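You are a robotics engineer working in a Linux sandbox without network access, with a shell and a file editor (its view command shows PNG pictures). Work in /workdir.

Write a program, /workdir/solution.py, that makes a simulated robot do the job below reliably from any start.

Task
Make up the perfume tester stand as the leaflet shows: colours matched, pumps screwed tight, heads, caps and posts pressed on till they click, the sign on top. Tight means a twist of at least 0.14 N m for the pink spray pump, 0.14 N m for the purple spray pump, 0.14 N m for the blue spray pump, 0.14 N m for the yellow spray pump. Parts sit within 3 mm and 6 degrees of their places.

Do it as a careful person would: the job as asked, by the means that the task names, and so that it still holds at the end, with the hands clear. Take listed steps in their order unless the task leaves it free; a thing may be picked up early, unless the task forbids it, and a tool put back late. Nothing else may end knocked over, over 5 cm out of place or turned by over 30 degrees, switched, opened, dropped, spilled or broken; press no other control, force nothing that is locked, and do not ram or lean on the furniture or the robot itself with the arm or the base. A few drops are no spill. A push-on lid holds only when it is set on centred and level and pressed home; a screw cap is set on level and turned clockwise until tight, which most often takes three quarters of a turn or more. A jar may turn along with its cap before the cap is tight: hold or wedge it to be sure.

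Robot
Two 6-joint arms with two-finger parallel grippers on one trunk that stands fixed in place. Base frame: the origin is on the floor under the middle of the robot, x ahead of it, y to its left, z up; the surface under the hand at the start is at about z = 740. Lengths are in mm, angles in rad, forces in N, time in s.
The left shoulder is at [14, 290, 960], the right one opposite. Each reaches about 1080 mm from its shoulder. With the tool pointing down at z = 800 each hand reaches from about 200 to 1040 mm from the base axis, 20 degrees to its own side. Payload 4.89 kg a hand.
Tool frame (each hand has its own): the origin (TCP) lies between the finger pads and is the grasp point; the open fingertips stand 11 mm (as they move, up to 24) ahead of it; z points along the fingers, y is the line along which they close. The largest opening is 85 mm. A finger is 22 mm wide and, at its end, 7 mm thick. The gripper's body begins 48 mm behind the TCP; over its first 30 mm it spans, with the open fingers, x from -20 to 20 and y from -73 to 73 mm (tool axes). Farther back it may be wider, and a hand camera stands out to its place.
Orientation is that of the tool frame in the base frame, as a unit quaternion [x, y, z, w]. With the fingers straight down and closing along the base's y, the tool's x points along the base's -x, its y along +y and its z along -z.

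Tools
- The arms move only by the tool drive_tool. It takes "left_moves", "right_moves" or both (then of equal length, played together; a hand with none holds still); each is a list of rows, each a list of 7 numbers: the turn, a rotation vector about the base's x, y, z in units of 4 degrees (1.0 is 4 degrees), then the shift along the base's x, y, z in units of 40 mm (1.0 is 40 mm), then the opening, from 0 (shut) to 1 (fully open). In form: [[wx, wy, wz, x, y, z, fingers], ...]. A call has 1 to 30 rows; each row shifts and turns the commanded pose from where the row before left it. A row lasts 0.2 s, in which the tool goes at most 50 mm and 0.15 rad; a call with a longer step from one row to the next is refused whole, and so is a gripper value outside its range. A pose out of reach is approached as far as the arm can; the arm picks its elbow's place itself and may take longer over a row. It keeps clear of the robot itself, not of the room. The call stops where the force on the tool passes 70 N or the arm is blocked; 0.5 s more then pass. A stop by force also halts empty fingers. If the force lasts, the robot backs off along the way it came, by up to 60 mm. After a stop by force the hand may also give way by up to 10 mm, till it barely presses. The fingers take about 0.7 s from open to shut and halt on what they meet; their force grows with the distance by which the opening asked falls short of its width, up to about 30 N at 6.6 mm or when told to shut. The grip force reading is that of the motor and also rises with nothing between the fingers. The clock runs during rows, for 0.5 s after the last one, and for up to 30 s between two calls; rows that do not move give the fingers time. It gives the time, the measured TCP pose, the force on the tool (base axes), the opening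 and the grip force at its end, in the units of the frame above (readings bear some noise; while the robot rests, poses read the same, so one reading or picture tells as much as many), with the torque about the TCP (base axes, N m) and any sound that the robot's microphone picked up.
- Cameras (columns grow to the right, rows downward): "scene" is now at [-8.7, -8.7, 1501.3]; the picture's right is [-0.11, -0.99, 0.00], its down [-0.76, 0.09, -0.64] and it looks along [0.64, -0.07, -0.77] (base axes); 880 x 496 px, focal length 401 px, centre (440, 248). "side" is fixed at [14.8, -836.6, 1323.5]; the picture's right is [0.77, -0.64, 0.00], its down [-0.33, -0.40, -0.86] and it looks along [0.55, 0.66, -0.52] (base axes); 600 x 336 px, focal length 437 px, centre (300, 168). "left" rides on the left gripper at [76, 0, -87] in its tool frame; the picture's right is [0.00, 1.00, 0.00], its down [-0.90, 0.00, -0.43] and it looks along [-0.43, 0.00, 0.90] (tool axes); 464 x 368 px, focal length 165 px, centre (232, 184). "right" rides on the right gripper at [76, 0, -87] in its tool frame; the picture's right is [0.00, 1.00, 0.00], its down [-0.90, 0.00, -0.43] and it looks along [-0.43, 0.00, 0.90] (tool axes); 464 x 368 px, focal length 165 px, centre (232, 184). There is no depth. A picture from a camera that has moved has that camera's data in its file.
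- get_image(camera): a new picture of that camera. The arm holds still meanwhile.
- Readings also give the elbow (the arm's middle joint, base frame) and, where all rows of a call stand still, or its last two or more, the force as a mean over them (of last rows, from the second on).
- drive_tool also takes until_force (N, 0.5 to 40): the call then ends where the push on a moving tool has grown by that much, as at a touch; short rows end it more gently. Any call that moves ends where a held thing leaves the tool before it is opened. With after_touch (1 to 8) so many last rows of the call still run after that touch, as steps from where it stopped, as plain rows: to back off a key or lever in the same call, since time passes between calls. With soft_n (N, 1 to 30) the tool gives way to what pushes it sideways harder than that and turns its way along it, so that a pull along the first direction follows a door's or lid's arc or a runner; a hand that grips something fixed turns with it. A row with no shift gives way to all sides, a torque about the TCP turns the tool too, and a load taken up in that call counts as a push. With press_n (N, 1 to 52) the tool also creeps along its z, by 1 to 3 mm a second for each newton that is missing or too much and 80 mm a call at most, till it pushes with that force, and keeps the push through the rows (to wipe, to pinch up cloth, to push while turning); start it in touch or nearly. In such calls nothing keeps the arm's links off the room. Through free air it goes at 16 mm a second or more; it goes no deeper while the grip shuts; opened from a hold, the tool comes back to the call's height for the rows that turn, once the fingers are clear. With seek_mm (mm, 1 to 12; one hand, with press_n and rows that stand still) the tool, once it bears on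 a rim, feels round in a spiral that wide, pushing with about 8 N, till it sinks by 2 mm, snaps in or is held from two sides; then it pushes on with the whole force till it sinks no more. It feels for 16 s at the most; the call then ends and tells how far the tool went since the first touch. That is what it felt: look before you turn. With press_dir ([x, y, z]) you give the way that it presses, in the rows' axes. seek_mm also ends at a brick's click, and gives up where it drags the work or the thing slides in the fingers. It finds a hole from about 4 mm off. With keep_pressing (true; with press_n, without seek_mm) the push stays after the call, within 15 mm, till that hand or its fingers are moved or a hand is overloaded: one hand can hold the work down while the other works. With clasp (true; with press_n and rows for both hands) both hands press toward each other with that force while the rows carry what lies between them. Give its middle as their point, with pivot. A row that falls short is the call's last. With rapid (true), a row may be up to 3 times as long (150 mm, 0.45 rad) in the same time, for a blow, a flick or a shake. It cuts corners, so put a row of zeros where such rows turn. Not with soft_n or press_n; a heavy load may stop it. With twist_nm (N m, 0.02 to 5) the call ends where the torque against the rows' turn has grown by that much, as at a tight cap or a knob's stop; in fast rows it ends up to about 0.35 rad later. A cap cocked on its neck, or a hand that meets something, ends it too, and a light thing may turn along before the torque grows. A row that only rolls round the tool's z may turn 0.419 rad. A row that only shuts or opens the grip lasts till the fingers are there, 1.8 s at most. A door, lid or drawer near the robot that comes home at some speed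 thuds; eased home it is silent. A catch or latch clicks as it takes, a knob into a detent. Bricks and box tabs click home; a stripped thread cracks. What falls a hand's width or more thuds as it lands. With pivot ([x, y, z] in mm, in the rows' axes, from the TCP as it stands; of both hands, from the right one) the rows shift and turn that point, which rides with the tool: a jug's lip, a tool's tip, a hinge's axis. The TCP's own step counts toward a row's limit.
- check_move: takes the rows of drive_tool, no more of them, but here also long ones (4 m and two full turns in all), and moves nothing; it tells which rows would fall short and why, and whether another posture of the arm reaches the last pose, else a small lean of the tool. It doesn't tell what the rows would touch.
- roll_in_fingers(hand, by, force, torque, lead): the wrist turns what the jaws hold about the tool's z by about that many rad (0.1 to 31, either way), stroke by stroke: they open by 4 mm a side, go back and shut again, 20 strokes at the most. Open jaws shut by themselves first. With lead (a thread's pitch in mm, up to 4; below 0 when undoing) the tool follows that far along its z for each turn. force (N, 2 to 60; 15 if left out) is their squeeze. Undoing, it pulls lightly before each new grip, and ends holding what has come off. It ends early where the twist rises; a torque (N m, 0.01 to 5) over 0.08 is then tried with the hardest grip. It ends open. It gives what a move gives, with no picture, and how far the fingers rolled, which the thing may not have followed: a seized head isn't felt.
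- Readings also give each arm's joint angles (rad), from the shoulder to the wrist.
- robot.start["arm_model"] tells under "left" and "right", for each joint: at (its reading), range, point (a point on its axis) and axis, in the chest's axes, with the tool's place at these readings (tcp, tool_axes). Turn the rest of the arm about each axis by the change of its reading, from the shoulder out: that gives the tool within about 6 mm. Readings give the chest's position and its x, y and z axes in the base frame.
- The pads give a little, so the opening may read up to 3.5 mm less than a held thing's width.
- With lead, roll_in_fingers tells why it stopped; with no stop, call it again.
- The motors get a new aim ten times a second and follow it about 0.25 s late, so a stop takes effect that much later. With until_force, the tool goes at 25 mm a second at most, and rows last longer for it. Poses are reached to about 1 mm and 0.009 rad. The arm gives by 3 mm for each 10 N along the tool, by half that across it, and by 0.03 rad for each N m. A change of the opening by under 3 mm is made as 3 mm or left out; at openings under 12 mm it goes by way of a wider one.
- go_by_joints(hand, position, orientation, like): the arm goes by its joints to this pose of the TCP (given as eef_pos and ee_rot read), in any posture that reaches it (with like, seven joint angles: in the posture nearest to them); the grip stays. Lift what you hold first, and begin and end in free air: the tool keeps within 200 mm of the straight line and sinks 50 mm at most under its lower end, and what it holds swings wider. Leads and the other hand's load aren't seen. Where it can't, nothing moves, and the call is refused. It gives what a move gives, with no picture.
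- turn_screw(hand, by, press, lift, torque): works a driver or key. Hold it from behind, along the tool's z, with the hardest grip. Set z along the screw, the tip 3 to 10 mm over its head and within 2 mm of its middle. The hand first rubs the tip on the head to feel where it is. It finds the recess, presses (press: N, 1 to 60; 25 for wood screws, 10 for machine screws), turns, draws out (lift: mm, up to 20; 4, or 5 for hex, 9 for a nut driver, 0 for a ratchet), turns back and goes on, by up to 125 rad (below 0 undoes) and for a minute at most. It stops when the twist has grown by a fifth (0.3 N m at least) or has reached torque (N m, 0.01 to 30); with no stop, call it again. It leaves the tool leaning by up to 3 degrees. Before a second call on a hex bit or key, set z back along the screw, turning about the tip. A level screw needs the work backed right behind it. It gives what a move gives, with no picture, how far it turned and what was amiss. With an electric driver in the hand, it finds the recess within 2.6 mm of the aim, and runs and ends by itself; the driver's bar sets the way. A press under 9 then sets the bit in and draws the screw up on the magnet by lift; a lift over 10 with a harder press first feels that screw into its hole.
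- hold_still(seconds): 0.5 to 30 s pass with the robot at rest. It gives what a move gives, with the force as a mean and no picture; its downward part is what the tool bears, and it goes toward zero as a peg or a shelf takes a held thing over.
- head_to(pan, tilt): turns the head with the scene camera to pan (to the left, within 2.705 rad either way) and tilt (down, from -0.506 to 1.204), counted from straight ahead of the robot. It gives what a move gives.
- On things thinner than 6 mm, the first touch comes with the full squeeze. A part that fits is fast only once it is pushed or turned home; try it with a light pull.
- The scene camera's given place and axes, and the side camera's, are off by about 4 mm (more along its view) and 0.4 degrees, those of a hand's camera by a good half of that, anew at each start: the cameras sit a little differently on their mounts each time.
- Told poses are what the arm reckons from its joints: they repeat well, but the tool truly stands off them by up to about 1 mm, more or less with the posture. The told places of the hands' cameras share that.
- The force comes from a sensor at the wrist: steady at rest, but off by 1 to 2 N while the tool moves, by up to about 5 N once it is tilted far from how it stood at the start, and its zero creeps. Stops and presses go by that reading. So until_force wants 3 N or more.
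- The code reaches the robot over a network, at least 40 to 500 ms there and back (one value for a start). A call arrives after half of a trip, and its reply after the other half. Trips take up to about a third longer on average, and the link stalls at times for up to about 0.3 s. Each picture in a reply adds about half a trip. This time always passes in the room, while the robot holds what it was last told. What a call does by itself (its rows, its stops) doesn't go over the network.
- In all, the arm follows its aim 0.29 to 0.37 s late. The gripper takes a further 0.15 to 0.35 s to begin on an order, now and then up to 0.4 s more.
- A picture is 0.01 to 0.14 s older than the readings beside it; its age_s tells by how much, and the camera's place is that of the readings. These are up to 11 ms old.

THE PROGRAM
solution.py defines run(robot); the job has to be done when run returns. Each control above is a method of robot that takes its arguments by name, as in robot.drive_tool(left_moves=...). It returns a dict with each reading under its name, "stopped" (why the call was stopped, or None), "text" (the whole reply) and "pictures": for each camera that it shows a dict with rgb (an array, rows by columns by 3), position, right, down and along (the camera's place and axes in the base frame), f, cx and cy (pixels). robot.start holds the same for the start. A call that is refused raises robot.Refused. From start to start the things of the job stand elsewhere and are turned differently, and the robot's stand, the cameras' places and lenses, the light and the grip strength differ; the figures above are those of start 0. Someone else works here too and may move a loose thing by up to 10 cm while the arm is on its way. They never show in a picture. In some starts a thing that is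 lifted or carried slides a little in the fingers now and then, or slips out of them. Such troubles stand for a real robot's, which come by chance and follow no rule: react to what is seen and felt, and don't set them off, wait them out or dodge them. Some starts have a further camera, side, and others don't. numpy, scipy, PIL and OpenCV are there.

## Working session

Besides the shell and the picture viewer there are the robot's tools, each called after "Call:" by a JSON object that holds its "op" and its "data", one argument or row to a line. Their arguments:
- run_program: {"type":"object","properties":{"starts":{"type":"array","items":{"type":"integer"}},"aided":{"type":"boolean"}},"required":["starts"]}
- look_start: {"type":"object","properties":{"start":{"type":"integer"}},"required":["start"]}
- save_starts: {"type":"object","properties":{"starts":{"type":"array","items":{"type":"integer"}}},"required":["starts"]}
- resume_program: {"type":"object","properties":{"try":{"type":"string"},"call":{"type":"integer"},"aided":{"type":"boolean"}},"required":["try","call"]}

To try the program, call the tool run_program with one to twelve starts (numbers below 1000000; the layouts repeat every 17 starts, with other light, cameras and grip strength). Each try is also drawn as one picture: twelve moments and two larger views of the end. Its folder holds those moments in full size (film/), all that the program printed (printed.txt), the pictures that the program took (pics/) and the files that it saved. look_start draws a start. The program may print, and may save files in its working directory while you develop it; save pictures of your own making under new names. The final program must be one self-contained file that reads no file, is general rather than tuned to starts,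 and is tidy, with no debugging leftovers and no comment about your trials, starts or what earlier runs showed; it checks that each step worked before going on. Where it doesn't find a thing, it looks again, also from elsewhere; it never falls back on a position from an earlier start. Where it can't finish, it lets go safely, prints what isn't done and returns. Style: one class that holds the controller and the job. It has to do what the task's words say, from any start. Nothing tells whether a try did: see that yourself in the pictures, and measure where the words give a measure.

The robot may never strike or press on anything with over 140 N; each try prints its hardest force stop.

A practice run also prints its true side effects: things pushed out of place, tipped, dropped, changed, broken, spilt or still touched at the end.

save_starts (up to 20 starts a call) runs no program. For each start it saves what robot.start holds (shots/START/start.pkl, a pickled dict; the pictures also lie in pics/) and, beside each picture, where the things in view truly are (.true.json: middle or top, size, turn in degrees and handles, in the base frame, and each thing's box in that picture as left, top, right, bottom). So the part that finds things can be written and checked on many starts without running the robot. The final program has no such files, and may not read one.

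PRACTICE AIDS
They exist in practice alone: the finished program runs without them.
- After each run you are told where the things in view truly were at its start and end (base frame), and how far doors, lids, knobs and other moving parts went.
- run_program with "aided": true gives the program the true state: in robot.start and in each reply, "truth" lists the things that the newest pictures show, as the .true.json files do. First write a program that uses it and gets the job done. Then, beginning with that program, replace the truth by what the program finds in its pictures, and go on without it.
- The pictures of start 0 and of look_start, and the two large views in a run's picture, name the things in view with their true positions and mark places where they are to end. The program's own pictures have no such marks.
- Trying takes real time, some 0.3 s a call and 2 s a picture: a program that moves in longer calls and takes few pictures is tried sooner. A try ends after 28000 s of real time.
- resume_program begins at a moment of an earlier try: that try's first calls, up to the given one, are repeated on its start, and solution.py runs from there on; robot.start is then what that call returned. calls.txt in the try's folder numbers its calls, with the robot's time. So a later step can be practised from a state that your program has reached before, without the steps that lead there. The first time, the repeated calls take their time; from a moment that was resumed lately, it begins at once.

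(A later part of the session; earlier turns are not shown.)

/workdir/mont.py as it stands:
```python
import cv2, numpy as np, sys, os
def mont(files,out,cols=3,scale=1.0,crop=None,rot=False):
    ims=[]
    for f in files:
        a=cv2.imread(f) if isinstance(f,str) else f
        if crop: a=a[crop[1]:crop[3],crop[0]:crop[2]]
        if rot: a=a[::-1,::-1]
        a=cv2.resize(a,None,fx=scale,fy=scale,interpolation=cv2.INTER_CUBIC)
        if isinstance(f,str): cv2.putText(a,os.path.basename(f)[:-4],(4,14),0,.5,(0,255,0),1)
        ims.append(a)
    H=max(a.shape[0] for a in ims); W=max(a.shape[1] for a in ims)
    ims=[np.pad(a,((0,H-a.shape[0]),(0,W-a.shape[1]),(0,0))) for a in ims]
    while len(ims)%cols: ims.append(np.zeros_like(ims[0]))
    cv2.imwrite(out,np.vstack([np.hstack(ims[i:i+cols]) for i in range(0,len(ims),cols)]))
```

View /workdir/view/a.png

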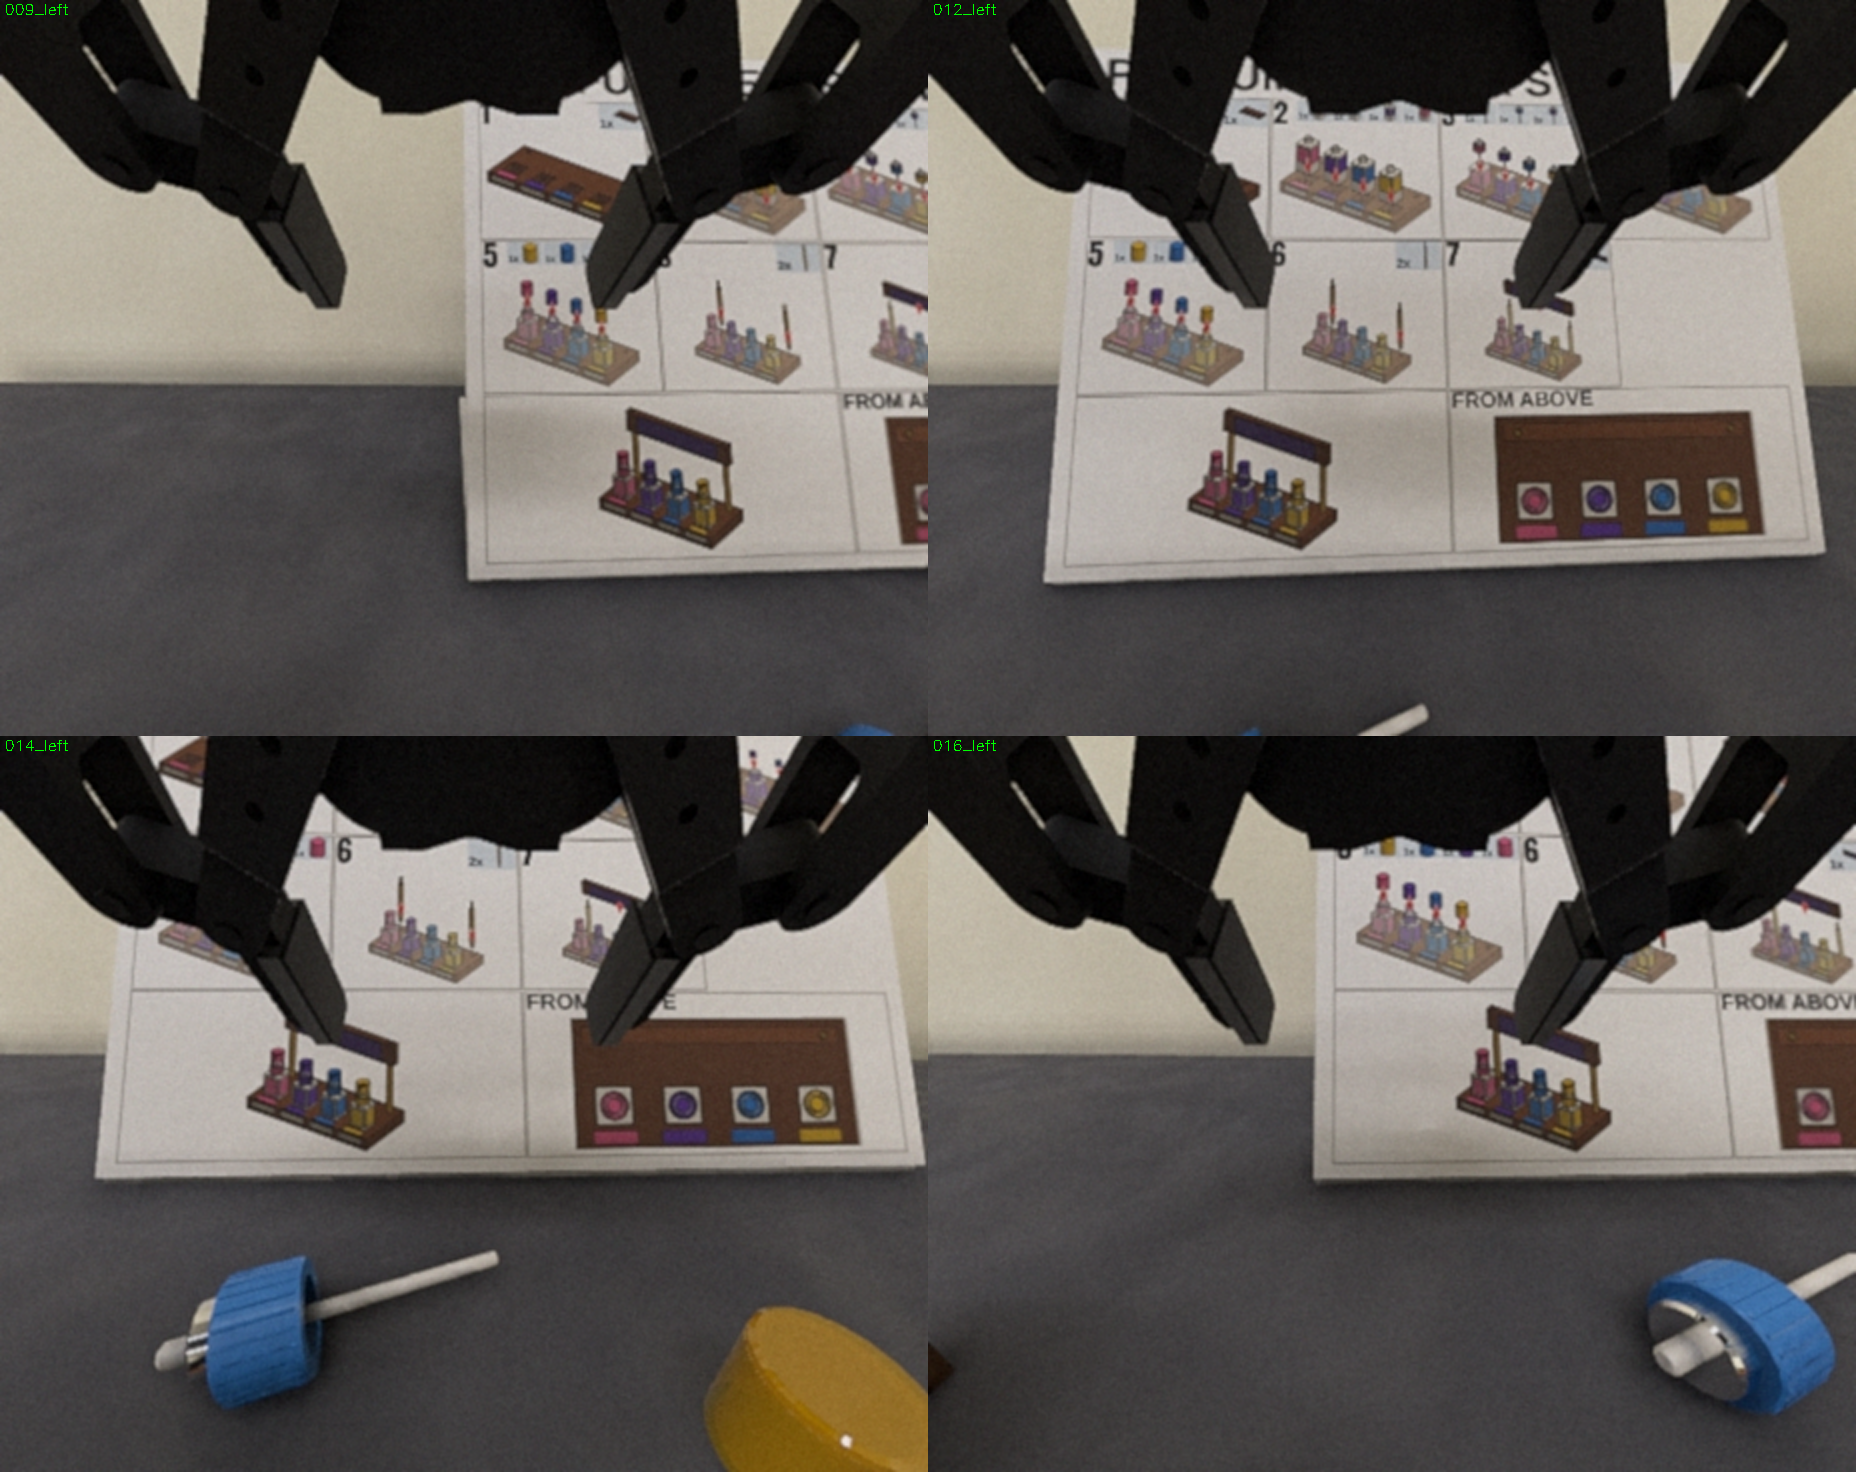

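View /workdir/view/b.png

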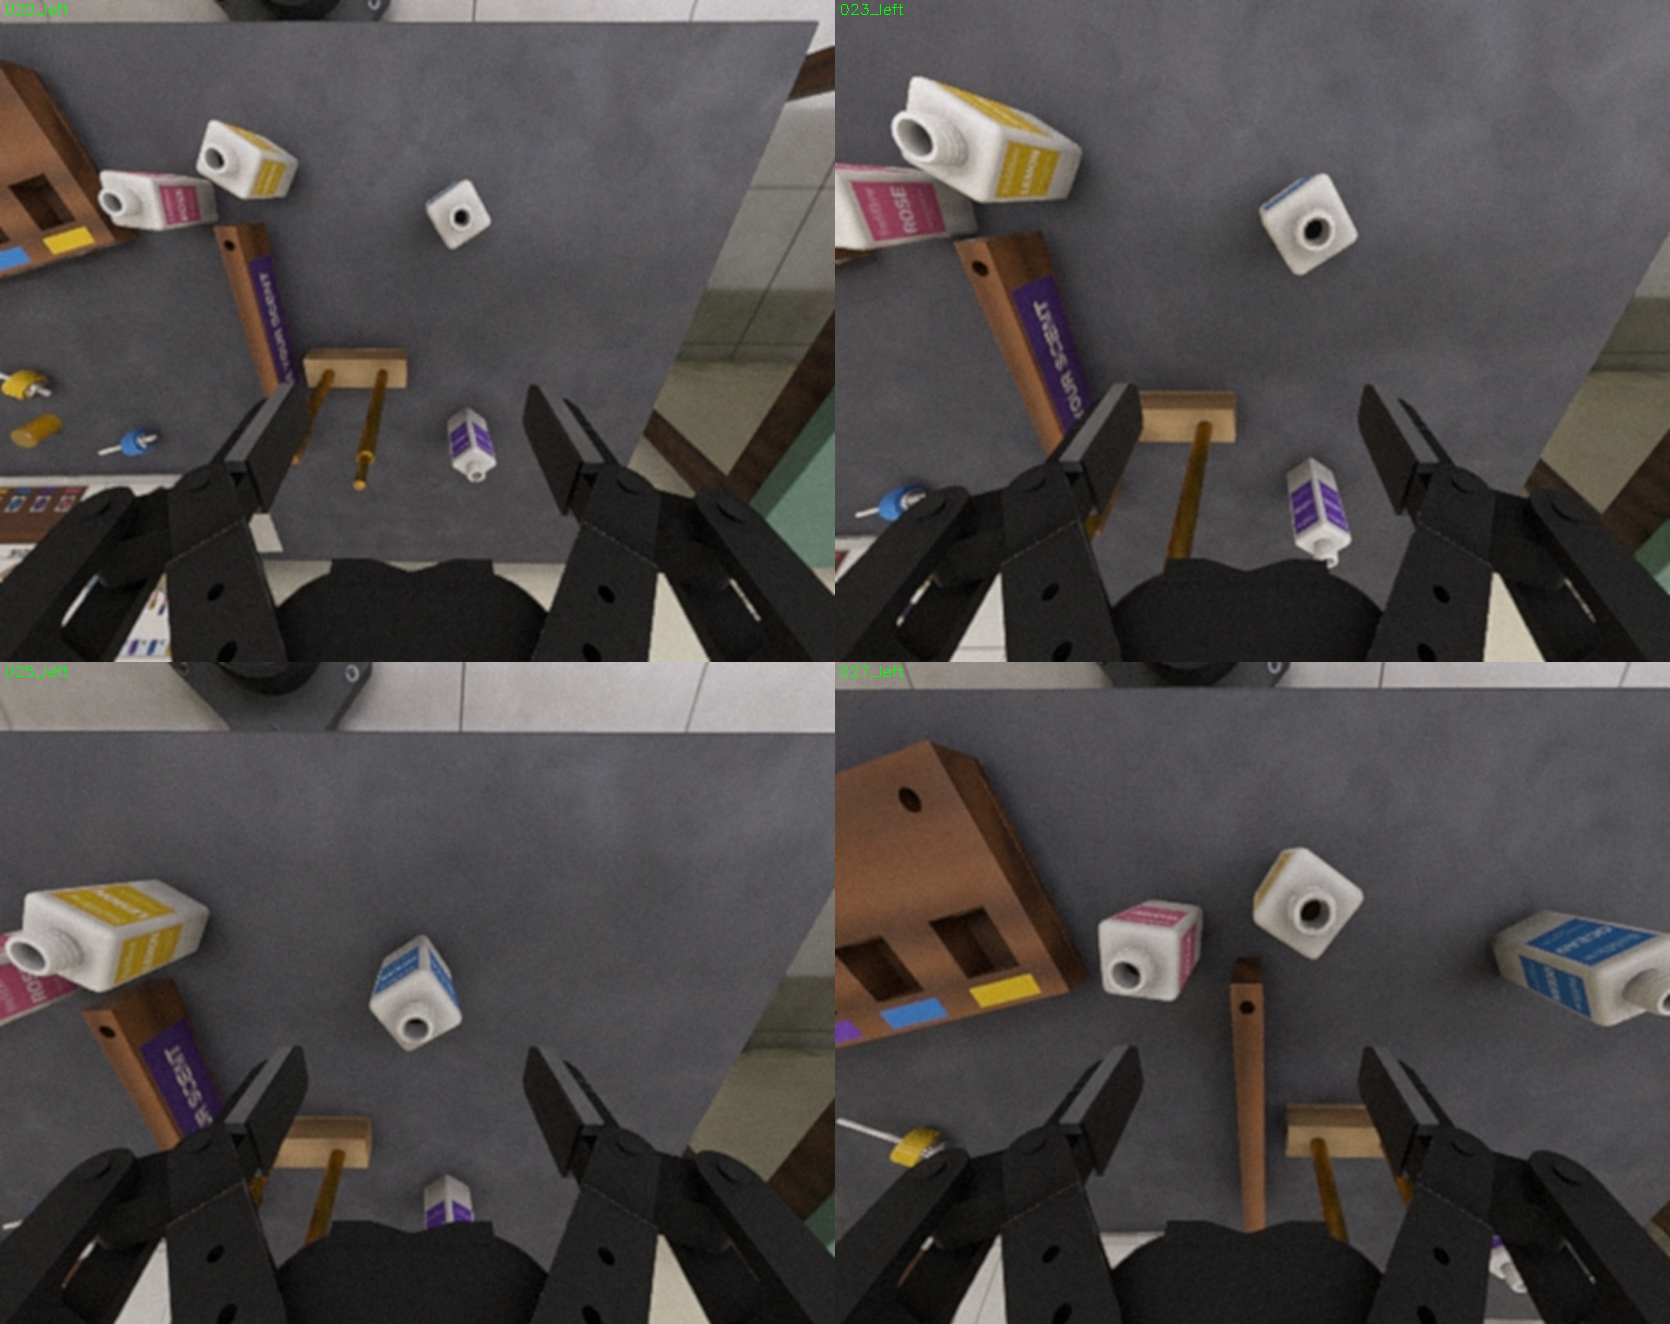

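View /workdir/view/c.png

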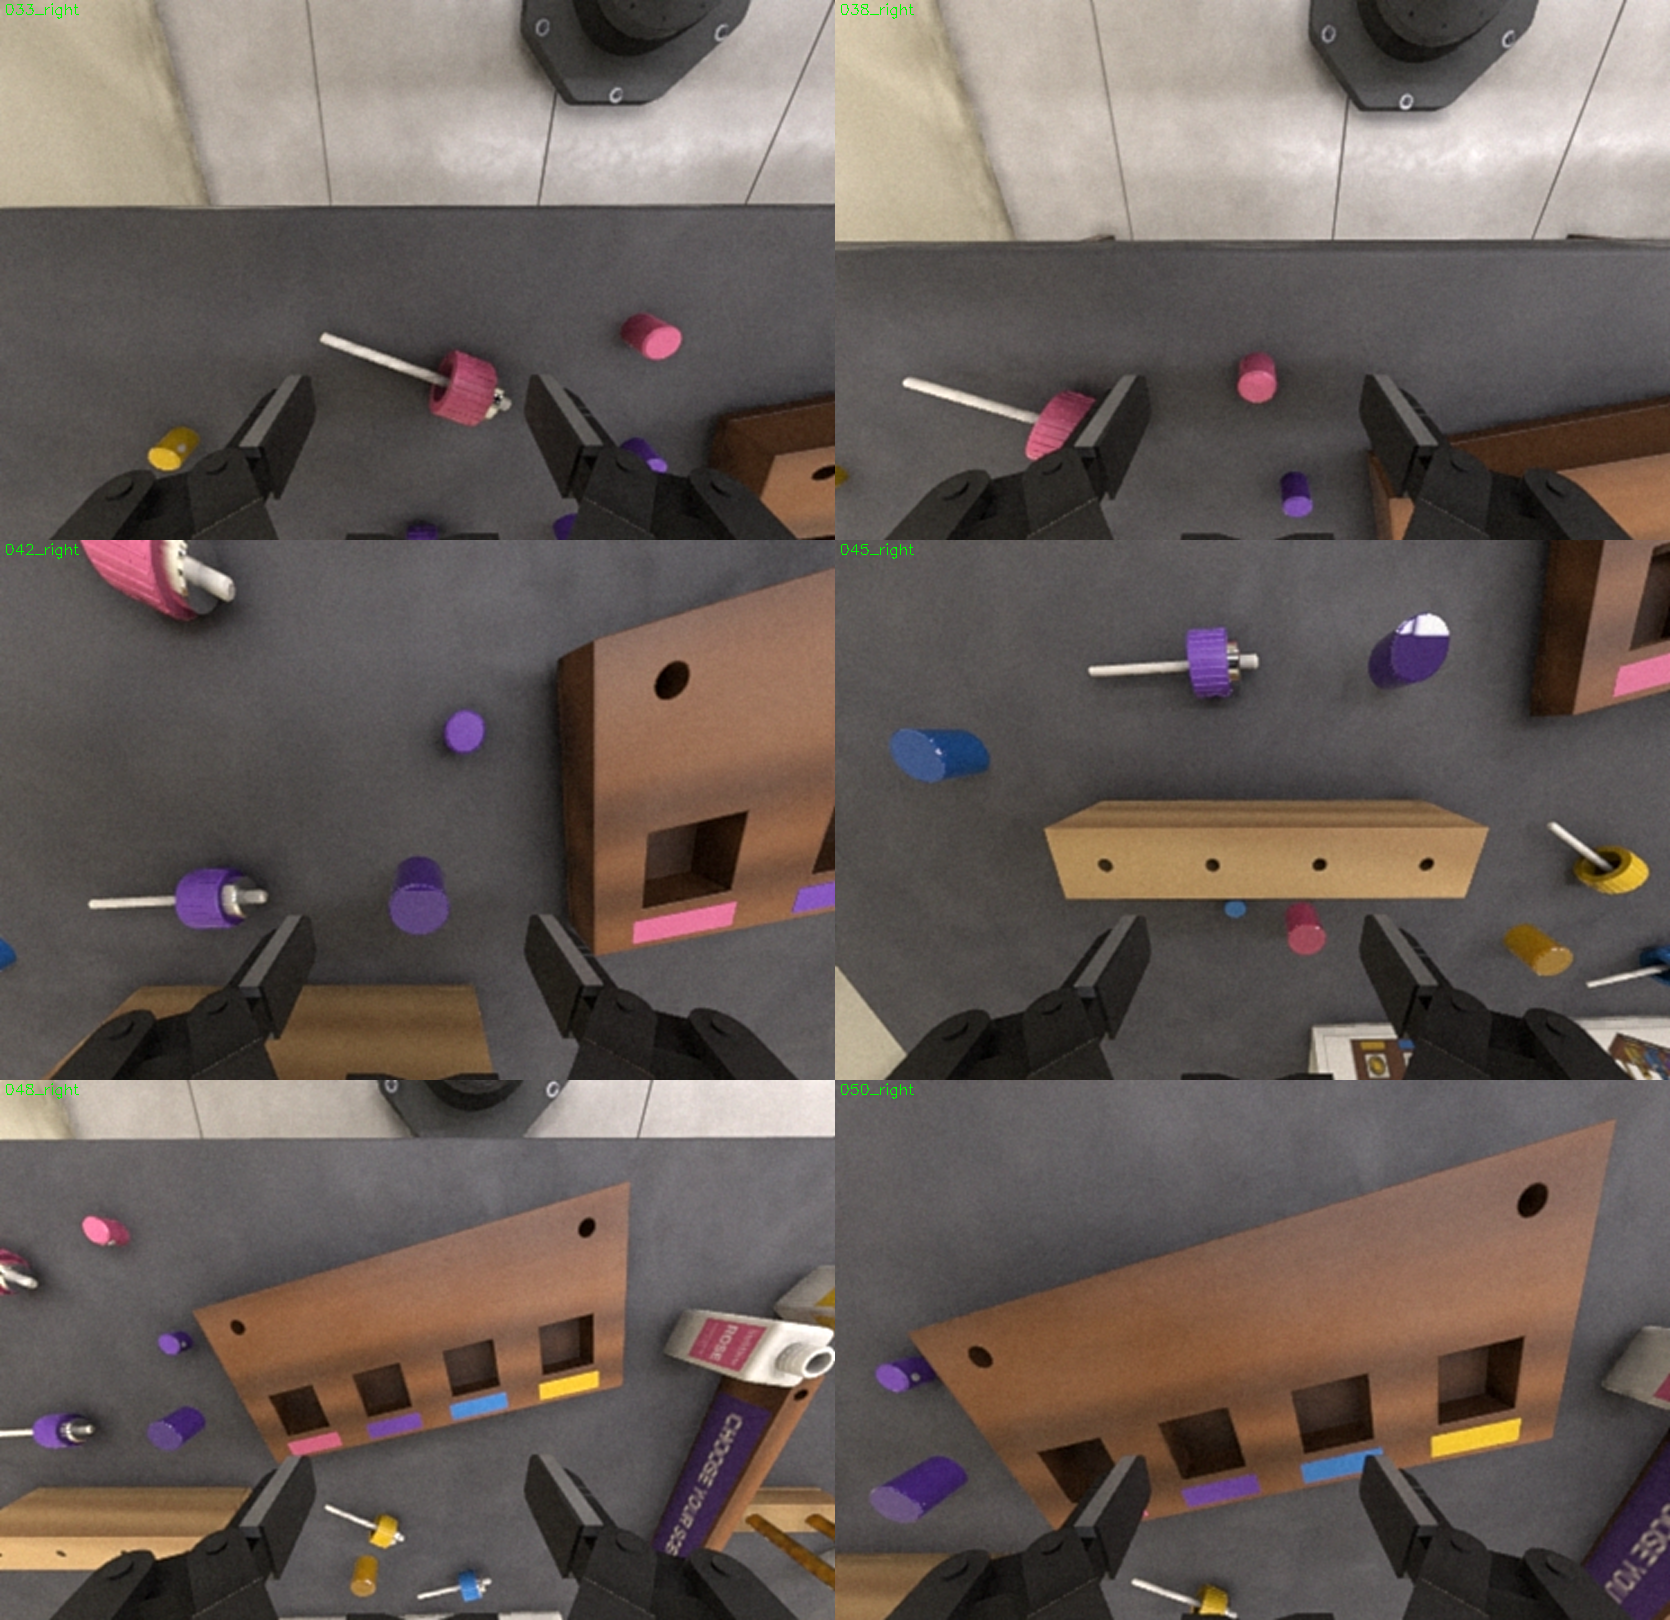

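```bash
cd /workdir; mkdir -p dev; cat > dev/basic.py <<'E'
import numpy as np, time, os, sys, pickle
from scipy.spatial.transform import Rotation as Rot
R0=np.array([[-1.,0,0],[0,1,0],[0,0,-1]])
def Rz(a): return Rot.from_euler('z',a,degrees=True).as_matrix()
def Ry(a): return Rot.from_euler('y',a,degrees=True).as_matrix()
def Rx(a): return Rot.from_euler('x',a,degrees=True).as_matrix()
class C:
    def __init__(s,robot):
        s.r=robot; s.st=robot.start; s.g={h:min(1,s.st[h+'_gripper_width']/85) for h in('left','right')}; s.pics=[]
        s.cmd={h:s.pose(h) for h in ('left','right')}
    def pose(s,h): return np.array(s.st[h+'_eef_pos']),Rot.from_quat(s.st[h+'_ee_rot']).as_matrix()
    def go(s,h,p=None,R=None,g=None,n=None,still=0,tag='',**kw):
        p0,R_=s.cmd[h]
        p=p0 if p is None else np.array(p,float); R=R_ if R is None else R
        if g is not None: s.g[h]=g
        d=p-p0; w=Rot.from_matrix(R@R_.T).as_rotvec()
        n=n or int(max(1,np.ceil(np.linalg.norm(d)/40),np.ceil(np.linalg.norm(w)/0.13)))
        rows=[[float(v) for v in list(np.degrees(w)/4/n)+list(d/40/n)+[s.g[h]]]]*n+[[0]*6+[s.g[h]]]*still
        t=time.time()
        s.st=s.r.drive_tool(**{h+'_moves':rows},**kw)
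        s.cmd[h]=(p,R) if not (s.st['stopped'] or kw) else s.pose(h)
        pm,Rm=s.pose(h)
        print('go',tag,h,np.round(p,1),n,'err',np.round(pm-p,1),np.round(Rot.from_matrix(Rm@R.T).as_rotvec(degrees=True),2),'F',s.st[h+'_ft_force'],'w',s.st[h+'_gripper_width'],s.st[h+'_finger_force'],s.st['stopped'],round(time.time()-t,2),s.st['time_s'])
    def pic(s,c,tag=''):
        r=s.r.get_image(camera=c); p=dict(r['pictures'][c]); p['cam']=c; p['tag']=tag; p['st']={k:v for k,v in s.st.items() if k not in('pictures','text')}; p['truth']=r.get('truth'); s.pics.append(p); return p
    def save(s): pickle.dump(s.pics,open('pics.pkl','wb'))
E
cat > solution.py <<'E'
import sys; sys.path.insert(0,'/workdir/dev')
from basic import *
def run(robot):
    c=C(robot)
    try: job(c)
    finally: c.save()
def job(c):
    c.go('left',[500,520,1000],R0)
    h='right'
    c.go(h,[540,-130,960],R0); c.pic(h,'cal')
    for i in range(3): c.go(h)
    for d in ([.3,0,0],[0,.3,0],[0,0,.3],[-1,0,0],[0,-1,0],[0,0,-1]): c.go(h,c.cmd[h][0]+d)
    for z in (960,880):
        for y in ((-60,-120,-60,60,120) if z==960 else (120,60,0,-60,-120,-60,0)):
            c.go(h,[540,-130,z],Rz(y)@R0,still=1); c.pic(h,'cal')
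    for R in (Ry(25),Ry(-25),Rx(25),Rx(-25)):
        c.go(h,[540,-130,900],R@R0,still=1); c.pic(h,'cal')
    c.go(h,[560,-130,820],Rz(14)@R0,still=1); c.pic(h,'cal')
    c.go(h,[610,-130,800],Rz(14)@R0,still=1); c.pic(h,'cal')
    c.go(h,[625,-25,800],Rz(14)@R0,still=1); c.pic(h,'cal')
    c.go(h,[640,-220,800],Rz(14)@R0,still=1); c.pic(h,'cal')
    c.go(h,[640,-220,880],R0)
    c.go(h,[692,-464,880],R0,still=1); c.pic(h,'rack')
    c.go(h,[790,-400,850],R0,still=1); c.pic(h,'rack')
    c.go(h,[640,-400,850],R0,still=1); c.pic(h,'rack')
    c.go(h,[553,-445,850],R0,still=1); c.pic(h,'pump')
    c.go(h,[540,-445,775],R0,still=1); c.pic(h,'pump')
    c.go(h,[520,-400,775],R0,still=1); c.pic(h,'pump')
    c.go(h,[520,-400,900],R0,still=1)
    c.go(h,[330,-400,1000],R0,still=1)
    for g in (1,.8,.6,.5,.42,.33,.2,.14,0):
        c.go(h,g=g,still=4); c.pic(h,'grip')
    c.go(h,[500,-520,1000],R0,g=1)
    h='left'
    c.go(h,[600,280,1000],R0,still=1); c.pic(h,'post')
    c.go(h,[780,280,980],R0,still=1); c.pic(h,'post')
    c.go(h,[620,280,960],Ry(-30)@R0,still=1); c.pic(h,'post')
    c.go(h,[620,280,900],Ry(-35)@R0,still=1); c.pic(h,'post')
    c.go(h,[620,300,900],R0,still=1); c.pic(h,'bottle')
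    c.go(h,[619,329,830],R0,still=1); c.pic(h,'bottle')
    c.go(h,[600,329,880],R0,still=1)
    c.go(h,[520,329,860],Ry(-40)@R0,still=1); c.pic(h,'bottle')
    c.go(h,[480,329,820],Ry(-40)@R0,still=1); c.pic(h,'bottle')
    c.go(h,[520,329,1000],R0,still=1)
    c.go(h,[760,-130,1020],Ry(-30)@R0,still=1)
    c.go(h,[930,-150,1020],Ry(-30)@R0,still=1); c.pic(h,'leaf')
    c.go(h,[990,-170,1000],Ry(-40)@R0,still=1,until_force=5); c.pic(h,'leaf')
    c.go(h,[760,-130,1020],Ry(-30)@R0,still=1)
    c.go(h,[500,200,1000],R0,still=1)
    # the right gripper, seen from the left hand
    c.go(h,[550,50,1000],Rz(-90)@Ry(-60)@R0,still=1)
    c.go('right',[550,-150,950],Rz(90)@R0,still=1); c.pic(h,'other')
    for g in (.6,.33,0):
        c.go('right',g=g,still=4); c.pic(h,'other')
    c.go('right',[550,-180,950],R0,g=.33,still=1); c.pic(h,'other')
    c.go('right',[550,-180,880],R0,g=.33,still=1); c.pic(h,'other'); c.pic('scene','other'); c.pic('side','other')
E
```

```text
(no output)
```

Call:
{"op": "run_program", "data": {
  "starts": [0],
  "aided": true
}}

```text
start 0: the program ran to its end; ended at 188 s after 126 calls; force stops 0; side effects: none; picture: runs/003_start0/film.png
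truly, at the start (base frame, mm): tester stand middle [540.0, -130.0, 755.0], turned 104.0 degrees; pink perfume bottle middle [534.0, 92.0, 782.0], turned -8.0 degrees; purple perfume bottle middle [797.0, 362.0, 782.0], turned -41.0 degrees; blue perfume bottle middle [543.0, 329.0, 782.0], turned -146.0 degrees; yellow perfume bottle middle [508.0, 169.0, 782.0], turned 57.0 degrees; scent sign middle [688.0, 145.0, 765.0], turned -179.0 degrees; pink spray pump middle [477.0, -445.0, 755.0], turned 67.0 degrees; pink spray head middle [463.0, -344.0, 748.0], turned 118.0 degrees; pink dust cap middle [786.0, -382.0, 756.0], turned -77.0 degrees; purple spray pump middle [616.0, -464.0, 755.0], turned 93.0 degrees; purple spray head middle [539.0, -323.0, 748.0], turned 175.0 degrees; purple dust cap middle [611.0, -341.0, 756.0], turned 123.0 degrees; blue spray pump middle [833.0, -88.0, 755.0], turned 109.0 degrees; blue dust cap middle [659.0, -605.0, 756.0], turned 32.0 degrees; yellow spray pump middle [726.0, -185.0, 755.0], turned 59.0 degrees; yellow spray head middle [530.0, -578.0, 748.0], turned -155.0 degrees
truly, at the end (base frame, mm): tester stand middle [540.0, -130.0, 755.0], turned 104.0 degrees; pink perfume bottle middle [534.0, 92.0, 782.0], turned -8.0 degrees; purple perfume bottle middle [797.0, 362.0, 782.0], turned -41.0 degrees; blue perfume bottle middle [543.0, 329.0, 782.0], turned -146.0 degrees; yellow perfume bottle middle [508.0, 169.0, 782.0], turned 57.0 degrees; scent sign middle [688.0, 145.0, 765.0], turned -179.0 degrees; pink spray pump middle [477.0, -445.0, 755.0], turned 67.0 degrees; pink spray head middle [463.0, -344.0, 748.0], turned 118.0 degrees; pink dust cap middle [786.0, -382.0, 756.0], turned -77.0 degrees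; purple spray pump middle [616.0, -464.0, 755.0], turned 93.0 degrees; purple spray head middle [539.0, -323.0, 748.0], turned 175.0 degrees; purple dust cap middle [611.0, -341.0, 756.0], turned 123.0 degrees; blue spray pump middle [833.0, -88.0, 755.0], turned 109.0 degrees; blue dust cap middle [659.0, -605.0, 756.0], turned 32.0 degrees; yellow spray pump middle [726.0, -185.0, 755.0], turned 59.0 degrees; yellow spray head middle [530.0, -578.0, 748.0], turned -155.0 degrees
 w 85.1 0.0 None 1.88 127.1
go  left [780. 280. 980.] 5 err [0.4 0.1 0.4] [ 0.11  0.11 -0.11] F [-0.7, -0.4, 0.2] w 85.1 0.0 None 1.63 129.7
go  left [620. 280. 960.] 5 err [ 1.4 -0.6  0.1] [ 0.06  0.2  -0.22] F [0.3, -0.9, 1.9] w 85.1 0.1 None 1.86 133.2
go  left [620. 280. 900.] 2 err [ 0.4 -0.3  0.4] [-0.07 -0.02 -0.14] F [-0.1, -1.7, 2.3] w 85.1 0.0 None 1.03 135.2
go  left [620. 300. 900.] 5 err [ 0.4 -0.5  0. ] [ 0.   -0.11 -0.23] F [0.6, -1.3, -0.1] w 85.1 0.0 None 1.78 137.9
go  left [619. 329. 830.] 2 err [ 0.8 -0.4 -0.6] [ 0.   -0.11 -0.23] F [0.8, -0.8, 0.2] w 85.1 0.2 None 1.38 139.9
go  left [600. 329. 880.] 2 err [ 0.9 -0.7 -0.1] [ 0.   -0.23 -0.11] F [0.4, -1.4, -0.3] w 85.1 0.1 None 1.38 141.9
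go  left [520. 329. 860.] 6 err [ 0.7 -0.6  0.2] [-0.07 -0.24 -0.15] F [0.1, -1.7, 2.9] w 85.1 0.1 None 1.88 144.2
go  left [480. 329. 820.] 2 err [ 0.7 -0.4  0.1] [-0.07 -0.13 -0.15] F [0.3, -1.8, 2.5] w 85.1 0.0 None 1.01 146.3
go  left [ 520.  329. 1000.] 6 err [ 1.  -0.4  0.7] [-0.11 -0.11 -0.23] F [0.5, -1.1, 0.0] w 85.1 0.1 None 1.78 149.1
go  left [ 760. -130. 1020.] 13 err [ 1.6 -0.5 -0.4] [-0.05 -0.02 -0.25] F [0.3, -1.3, 1.0] w 85.1 0.0 None 2.44 152.8
go  left [ 930. -150. 1020.] 5 err [-63.8   8.4  -1.1] [-0.16 -0.02 -0.28] F [0.9, -1.3, 1.3] w 85.1 0.0 None 1.63 154.7
go  left [ 990. -170. 1000.] 2 err [-115.7   26.3   15.2] [-0.28  7.84 -0.23] F [0.2, -1.1, 2.7] w 85.1 0.1 None 1.11 156.7
go  left [ 760. -130. 1020.] 3 err [-0.3  0.   0.1] [-0.19  0.09 -0.17] F [0.7, -1.3, 1.1] w 85.1 0.1 None 1.42 159.0
go  left [ 500.  200. 1000.] 11 err [-0.3 -0.8  0.3] [ 0.    0.   -0.23] F [0.4, -0.9, 0.3] w 85.1 0.0 None 2.49 162.4
go  left [ 550.   50. 1000.] 15 err [-1.4  0.7  0.7] [0.02 0.05 0.25] F [-0.5, -2.2, -0.2] w 85.1 0.1 None 4.29 167.4
go  right [ 550. -150.  950.] 13 err [-1.  -0.1  0.4] [-0.08  0.24 -0.08] F [0.2, -0.2, 0.0] w 85.1 0.1 None 3.12 171.1
go  right [ 550. -150.  950.] 1 err [-1.  -0.1  0.4] [-0.08  0.24 -0.16] F [0.0, -0.3, 0.0] w 51.1 0.0 None 2.06 174.1
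go  right [ 550. -150.  950.] 1 err [-1.  -0.1  0.4] [-0.08  0.24 -0.16] F [0.1, -0.2, 0.2] w 28.4 0.0 None 2.22 177.3
go  right [ 550. -150.  950.] 1 err [-1.  -0.1  0.4] [-0.08  0.24 -0.16] F [0.0, -0.4, 0.1] w 0.0 21.7 None 2.18 180.3
go  right [ 550. -180.  950.] 13 err [-1.4 -0.3  0.7] [ 0.34 -0.11  0.  ] F [0.2, 0.8, 0.5] w 28.1 0.0 None 2.93 184.6
go  right [ 550. -180.  880.] 2 err [-1.4 -0.1  0.6] [ 0.34 -0.11  0.11] F [0.2, 0.6, 0.6] w 28.1 0.1 None 1.25 186.6
```

```bash
cd /workdir; head -62 runs/003_start0/printed.txt | cut -c1-150; python3 -c "
from mont import *
import pickle
P=pickle.load(open('runs/003_start0/pics.pkl','rb'))
print([(i,p['tag']) for i,p in enumerate(P)])
g=lambda t:[p['rgb'][...,::-1].copy() for p in P if p['tag'] in t]
mont(g(['grip']),'view/a.png',3,1.1)
mont(g(['post','bottle','leaf','rack']),'view/b.png',4,1.0)
mont(g(['other'])[:6],'view/c.png',3,1.3)
"
```

```text
go  left [ 500.  520. 1000.] 11 err [0.  0.2 0.6] [-0.11  0.   -0.11] F [-0.2, -1.2, 0.2] w 85.1 0.1 None 2.34 3.0
go  right [ 540. -130.  960.] 9 err [-0.8 -0.1 -0.3] [-0.11  0.    0.11] F [-0.1, -0.2, 0.0] w 85.1 0.2 None 2.47 5.9
go  right [ 540. -130.  960.] 1 err [-0.7 -0.6  0. ] [0.   0.   0.11] F [-0.2, -0.4, 0.1] w 85.1 0.1 None 1.02 7.5
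go  right [ 540. -130.  960.] 1 err [-0.7 -0.6  0. ] [0.   0.   0.11] F [-0.1, -0.4, 0.1] w 85.1 0.0 None 0.88 8.7
go  right [ 540. -130.  960.] 1 err [-0.7 -0.6  0. ] [0.   0.   0.11] F [0.0, -0.4, 0.1] w 85.1 0.1 None 0.91 9.8
go  right [ 540.3 -130.   960. ] 1 err [ 0.1 -1.   0.1] [0.   0.   0.11] F [0.0, -0.1, 0.2] w 85.1 0.0 None 0.89 11.0
go  right [ 540.3 -129.7  960. ] 1 err [ 0.1 -1.3  0.1] [0.   0.   0.11] F [-0.1, -0.1, 0.3] w 85.1 0.0 None 1.05 12.1
go  right [ 540.3 -129.7  960.3] 1 err [ 0.1 -1.3 -0.2] [0.   0.   0.11] F [-0.2, -0.1, 0.2] w 85.1 0.0 None 0.93 13.2
go  right [ 539.3 -129.7  960.3] 1 err [ 0.1 -1.2 -0.3] [0.   0.   0.11] F [-0.3, 0.2, 0.2] w 85.1 0.1 None 0.95 14.4
go  right [ 539.3 -130.7  960.3] 1 err [ 0.1 -0.2 -0.2] [0.   0.   0.11] F [-0.1, 0.0, 0.0] w 85.1 0.0 None 0.89 15.5
go  right [ 539.3 -130.7  959.3] 1 err [-0.1 -1.  -0.3] [0.   0.   0.11] F [0.3, 0.1, 0.2] w 85.1 0.1 None 0.85 16.7
go  right [ 540. -130.  960.] 9 err [-0.1 -0.8  0.1] [-0.04  0.16 -0.  ] F [0.1, 0.1, 0.2] w 85.1 0.1 None 2.4 19.6
go  right [ 540. -130.  960.] 9 err [ 0.  -0.8  0.1] [ 0.1   0.06 -0.1 ] F [-0.4, 0.0, 0.0] w 85.1 0.2 None 2.27 23.0
go  right [ 540. -130.  960.] 9 err [ 0.  -0.8  0.1] [-0.1   0.06 -0.26] F [0.1, 0.1, 0.2] w 85.1 0.1 None 2.69 26.4
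go  right [ 540. -130.  960.] 17 err [ 0.  -0.9 -0.1] [0. 0. 0.] F [-0.1, 0.3, 0.2] w 85.1 0.0 None 3.62 31.4
go  right [ 540. -130.  960.] 9 err [ 0.1 -0.8 -0.1] [0.06 0.1  0.1 ] F [-0.5, 0.1, 0.1] w 85.1 0.1 None 2.42 34.9
go  right [ 540. -130.  880.] 2 err [ 0.2 -1.  -0.1] [ 0.06  0.1  -0.  ] F [-0.3, 0.0, 0.8] w 85.1 0.1 None 1.15 36.9
go  right [ 540. -130.  880.] 9 err [ 0.3 -1.   0.1] [ 0.06 -0.1   0.  ] F [0.0, -0.1, 0.8] w 85.1 0.0 None 2.31 40.3
go  right [ 540. -130.  880.] 9 err [ 0.2 -1.1  0.1] [ 0.   -0.11 -0.11] F [0.0, 0.1, 0.5] w 85.1 0.1 None 2.17 43.7
go  right [ 540. -130.  880.] 9 err [ 0.2 -0.5  0. ] [-0.1   0.06 -0.26] F [0.3, -0.1, 0.5] w 85.1 0.1 None 2.38 47.1
go  right [ 540. -130.  880.] 9 err [ 0.2 -0.6  0.1] [-0.06  0.1  -0.16] F [-0.3, -0.1, 0.1] w 85.1 0.0 None 2.26 50.5
go  right [ 540. -130.  880.] 9 err [ 0.1 -0.6  0.1] [-0.1   0.06 -0.  ] F [-0.2, 0.1, 0.2] w 85.1 0.0 None 2.65 53.9
go  right [ 540. -130.  880.] 9 err [ 0.1 -0.7  0. ] [-0.11 -0.11  0.  ] F [0.0, -0.2, 0.1] w 85.1 0.1 None 2.28 57.3
go  right [ 540. -130.  900.] 4 err [-0.3 -0.9  0.2] [ 0.11  0.18 -0.02] F [0.7, -0.5, 0.2] w 85.1 0.0 None 1.58 59.6
go  right [ 540. -130.  900.] 7 err [-0.1 -1.1  0.7] [0.11 0.04 0.02] F [-0.6, 0.5, 0.2] w 85.1 0.1 None 2.25 62.6
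go  right [ 540. -130.  900.] 5 err [ 0.6 -0.6  0.4] [ 0.07 -0.09 -0.14] F [0.1, 0.0, -0.1] w 85.1 0.0 None 1.53 65.2
go  right [ 540. -130.  900.] 7 err [ 0.2 -0.5  0.7] [0.18 0.02 0.11] F [-0.4, -0.3, 0.2] w 85.1 0.0 None 1.74 68.2
go  right [ 560. -130.  820.] 4 err [ 0.  -0.7  0.4] [-0.14  0.21 -0.11] F [-0.2, 0.1, 0.5] w 85.1 0.0 None 1.49 70.6
go  right [ 610. -130.  800.] 2 err [ 0.2 -0.3  0. ] [-0.14  0.21 -0.22] F [-0.5, 0.3, 0.2] w 85.1 0.2 None 1.35 72.6
go  right [625. -25. 800.] 3 err [ 0.  -0.4 -0.1] [-0.26  0.2  -0.22] F [-0.2, -0.1, 0.4] w 85.1 0.0 None 1.46 74.8
go  right [ 640. -220.  800.] 5 err [-0.2 -1.  -0.2] [ 0.11  0.01 -0.11] F [0.1, 0.4, 0.3] w 85.1 0.1 None 1.89 77.4
go  right [ 640. -220.  880.] 2 err [ 0.3 -0.7  0.7] [ 0.11 -0.23 -0.34] F [0.0, -0.1, -0.5] w 85.1 0.1 None 1.25 79.2
go  right [ 692. -464.  880.] 7 err [-0.8 -1.1  0.1] [ 0.11 -0.11 -0.23] F [-0.2, 0.3, 0.1] w 85.1 0.1 None 2.08 81.8
go  right [ 790. -400.  850.] 4 err [ 0.3 -0.5  0.1] [ 0.11 -0.11 -0.23] F [-0.3, -0.4, 0.2] w 85.1 0.1 None 1.64 84.1
go  right [ 640. -400.  850.] 4 err [-0.4 -0.8 -0.1] [ 0.11 -0.23 -0.23] F [0.5, -0.1, 0.2] w 85.1 0.1 None 1.6 86.5
go  right [ 553. -445.  850.] 3 err [ 0.  -0.6  0.6] [ 0.11 -0.23 -0.23] F [0.4, 0.2, 0.2] w 85.1 0.0 None 1.63 88.8
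go  right [ 540. -445.  775.] 2 err [-0.3 -0.3  0.2] [ 0.11 -0.11 -0.23] F [0.0, -0.1, 0.3] w 85.1 0.1 None 1.35 90.8
go  right [ 520. -400.  775.] 2 err [-0.4 -0.9  0.5] [ 0.   -0.23 -0.23] F [0.2, -0.4, 0.3] w 85.1 0.1 None 1.44 92.8
go  right [ 520. -400.  900.] 4 err [-0.5 -1.1  0.3] [ 0.11 -0.23 -0.23] F [-0.3, 0.0, -0.2] w 85.1 0.1 None 1.23 95.2
go  right [ 330. -400. 1000.] 6 err [-0.4 -0.3  0.1] [ 0.11 -0.23 -0.23] F [0.1, 0.0, -0.1] w 85.1 0.0 None 1.53 97.6
go  right [ 330. -400. 1000.] 1 err [-0.3 -0.3  0.1] [ 0.11 -0.11 -0.23] F [0.0, 0.0, 0.1] w 85.1 0.0 None 1.48 99.6
go  right [ 330. -400. 1000.] 1 err [-0.3 -0.3  0.1] [ 0.11 -0.11 -0.23] F [0.1, 0.2, 0.0] w 68.4 0.0 None 2.05 102.4
go  right [ 330. -400. 1000.] 1 err [-0.3 -0.3  0.1] [ 0.11 -0.11 -0.23] F [0.1, 0.1, -0.1] w 51.1 0.1 None 2.08 105.2
go  right [ 330. -400. 1000.] 1 err [-0.3 -0.3  0.1] [ 0.11 -0.11 -0.23] F [0.0, 0.2, 0.1] w 42.5 0.1 None 1.47 108.0
go  right [ 330. -400. 1000.] 1 err [-0.3 -0.3  0.1] [ 0.11 -0.11 -0.23] F [0.0, 0.1, 0.0] w 36.4 0.1 None 1.71 111.0
go  right [ 330. -400. 1000.] 1 err [-0.3 -0.3  0.1] [ 0.11 -0.11 -0.23] F [0.1, 0.2, 0.1] w 28.4 0.1 None 1.64 113.6
go  right [ 330. -400. 1000.] 1 err [-0.3 -0.3  0.1] [ 0.11 -0.11 -0.23] F [0.2, 0.1, 0.1] w 17.3 0.1 None 1.76 116.4
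go  right [ 330. -400. 1000.] 1 err [-0.3 -0.3  0.1] [ 0.11 -0.11 -0.23] F [0.1, 0.2, 0.3] w 12.4 0.0 None 1.72 119.2
go  right [ 330. -400. 1000.] 1 err [-0.3 -0.3  0.1] [ 0.11 -0.11 -0.23] F [0.1, 0.3, 0.1] w 0.0 22.4 None 1.73 122.0
go  right [ 500. -520. 1000.] 6 err [-0.4 -1.1 -0.3] [ 0.11  0.11 -0.23] F [-0.3, 0.3, 0.3] w 85.1 0.1 None 1.78 124.6
go  left [ 600.  280. 1000.] 7 err [-0.3 -0.4  0.5] [ 0.11  0.   -0.11] F [0.2, 0.1, -0.5] w 85.1 0.0 None 1.88 127.1
go  left [780. 280. 980.] 5 err [0.4 0.1 0.4] [ 0.11  0.11 -0.11] F [-0.7, -0.4, 0.2] w 85.1 0.0 None 1.63 129.7
go  left [620. 280. 960.] 5 err [ 1.4 -0.6  0.1] [ 0.06  0.2  -0.22] F [0.3, -0.9, 1.9] w 85.1 0.1 None 1.86 133.2
go  left [620. 280. 900.] 2 err [ 0.4 -0.3  0.4] [-0.07 -0.02 -0.14] F [-0.1, -1.7, 2.3] w 85.1 0.0 None 1.03 135.2
go  left [620. 300. 900.] 5 err [ 0.4 -0.5  0. ] [ 0.   -0.11 -0.23] F [0.6, -1.3, -0.1] w 85.1 0.0 None 1.78 137.9
go  left [619. 329. 830.] 2 err [ 0.8 -0.4 -0.6] [ 0.   -0.11 -0.23] F [0.8, -0.8, 0.2] w 85.1 0.2 None 1.38 139.9
go  left [600. 329. 880.] 2 err [ 0.9 -0.7 -0.1] [ 0.   -0.23 -0.11] F [0.4, -1.4, -0.3] w 85.1 0.1 None 1.38 141.9
go  left [520. 329. 860.] 6 err [ 0.7 -0.6  0.2] [-0.07 -0.24 -0.15] F [0.1, -1.7, 2.9] w 85.1 0.1 None 1.88 144.2
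go  left [480. 329. 820.] 2 err [ 0.7 -0.4  0.1] [-0.07 -0.13 -0.15] F [0.3, -1.8, 2.5] w 85.1 0.0 None 1.01 146.3
go  left [ 520.  329. 1000.] 6 err [ 1.  -0.4  0.7] [-0.11 -0.11 -0.23] F [0.5, -1.1, 0.0] w 85.1 0.1 None 1.78 149.1
go  left [ 760. -130. 1020.] 13 err [ 1.6 -0.5 -0.4] [-0.05 -0.02 -0.25] F [0.3, -1.3, 1.0] w 85.1 0.0 None 2.44 152.8
go  left [ 930. -150. 1020.] 5 err [-63.8   8.4  -1.1] [-0.16 -0.02 -0.28] F [0.9, -1.3, 1.3] w 85.1 0.0 None 1.63 154.7
[(0, 'cal'), (1, 'cal'), (2, 'cal'), (3, 'cal'), (4, 'cal'), (5, 'cal'), (6, 'cal'), (7, 'cal'), (8, 'cal'), (9, 'cal'), (10, 'cal'), (11, 'cal'), (12, 'cal'), (13, 'cal'), (14, 'cal'), (15, 'cal'), (16, 'cal'), (17, 'cal'), (18, 'cal'), (19, 'cal'), (20, 'cal'), (21, 'rack'), (22, 'rack'), (23, 'rack'), (24, 'pump'), (25, 'pump'), (26, 'pump'), (27, 'grip'), (28, 'grip'), (29, 'grip'), (30, 'grip'), (31, 'grip'), (32, 'grip'), (33, 'grip'), (34, 'grip'), (35, 'grip'), (36, 'post'), (37, 'post'), (38, 'post'), (39, 'post'), (40, 'bottle'), (41, 'bottle'), (42, 'bottle'), (43, 'bottle'), (44, 'leaf'), (45, 'leaf'), (46, 'other'), (47, 'other'), (48, 'other'), (49, 'other'), (50, 'other'), (51, 'other'), (52, 'other'), (53, 'other')]
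```

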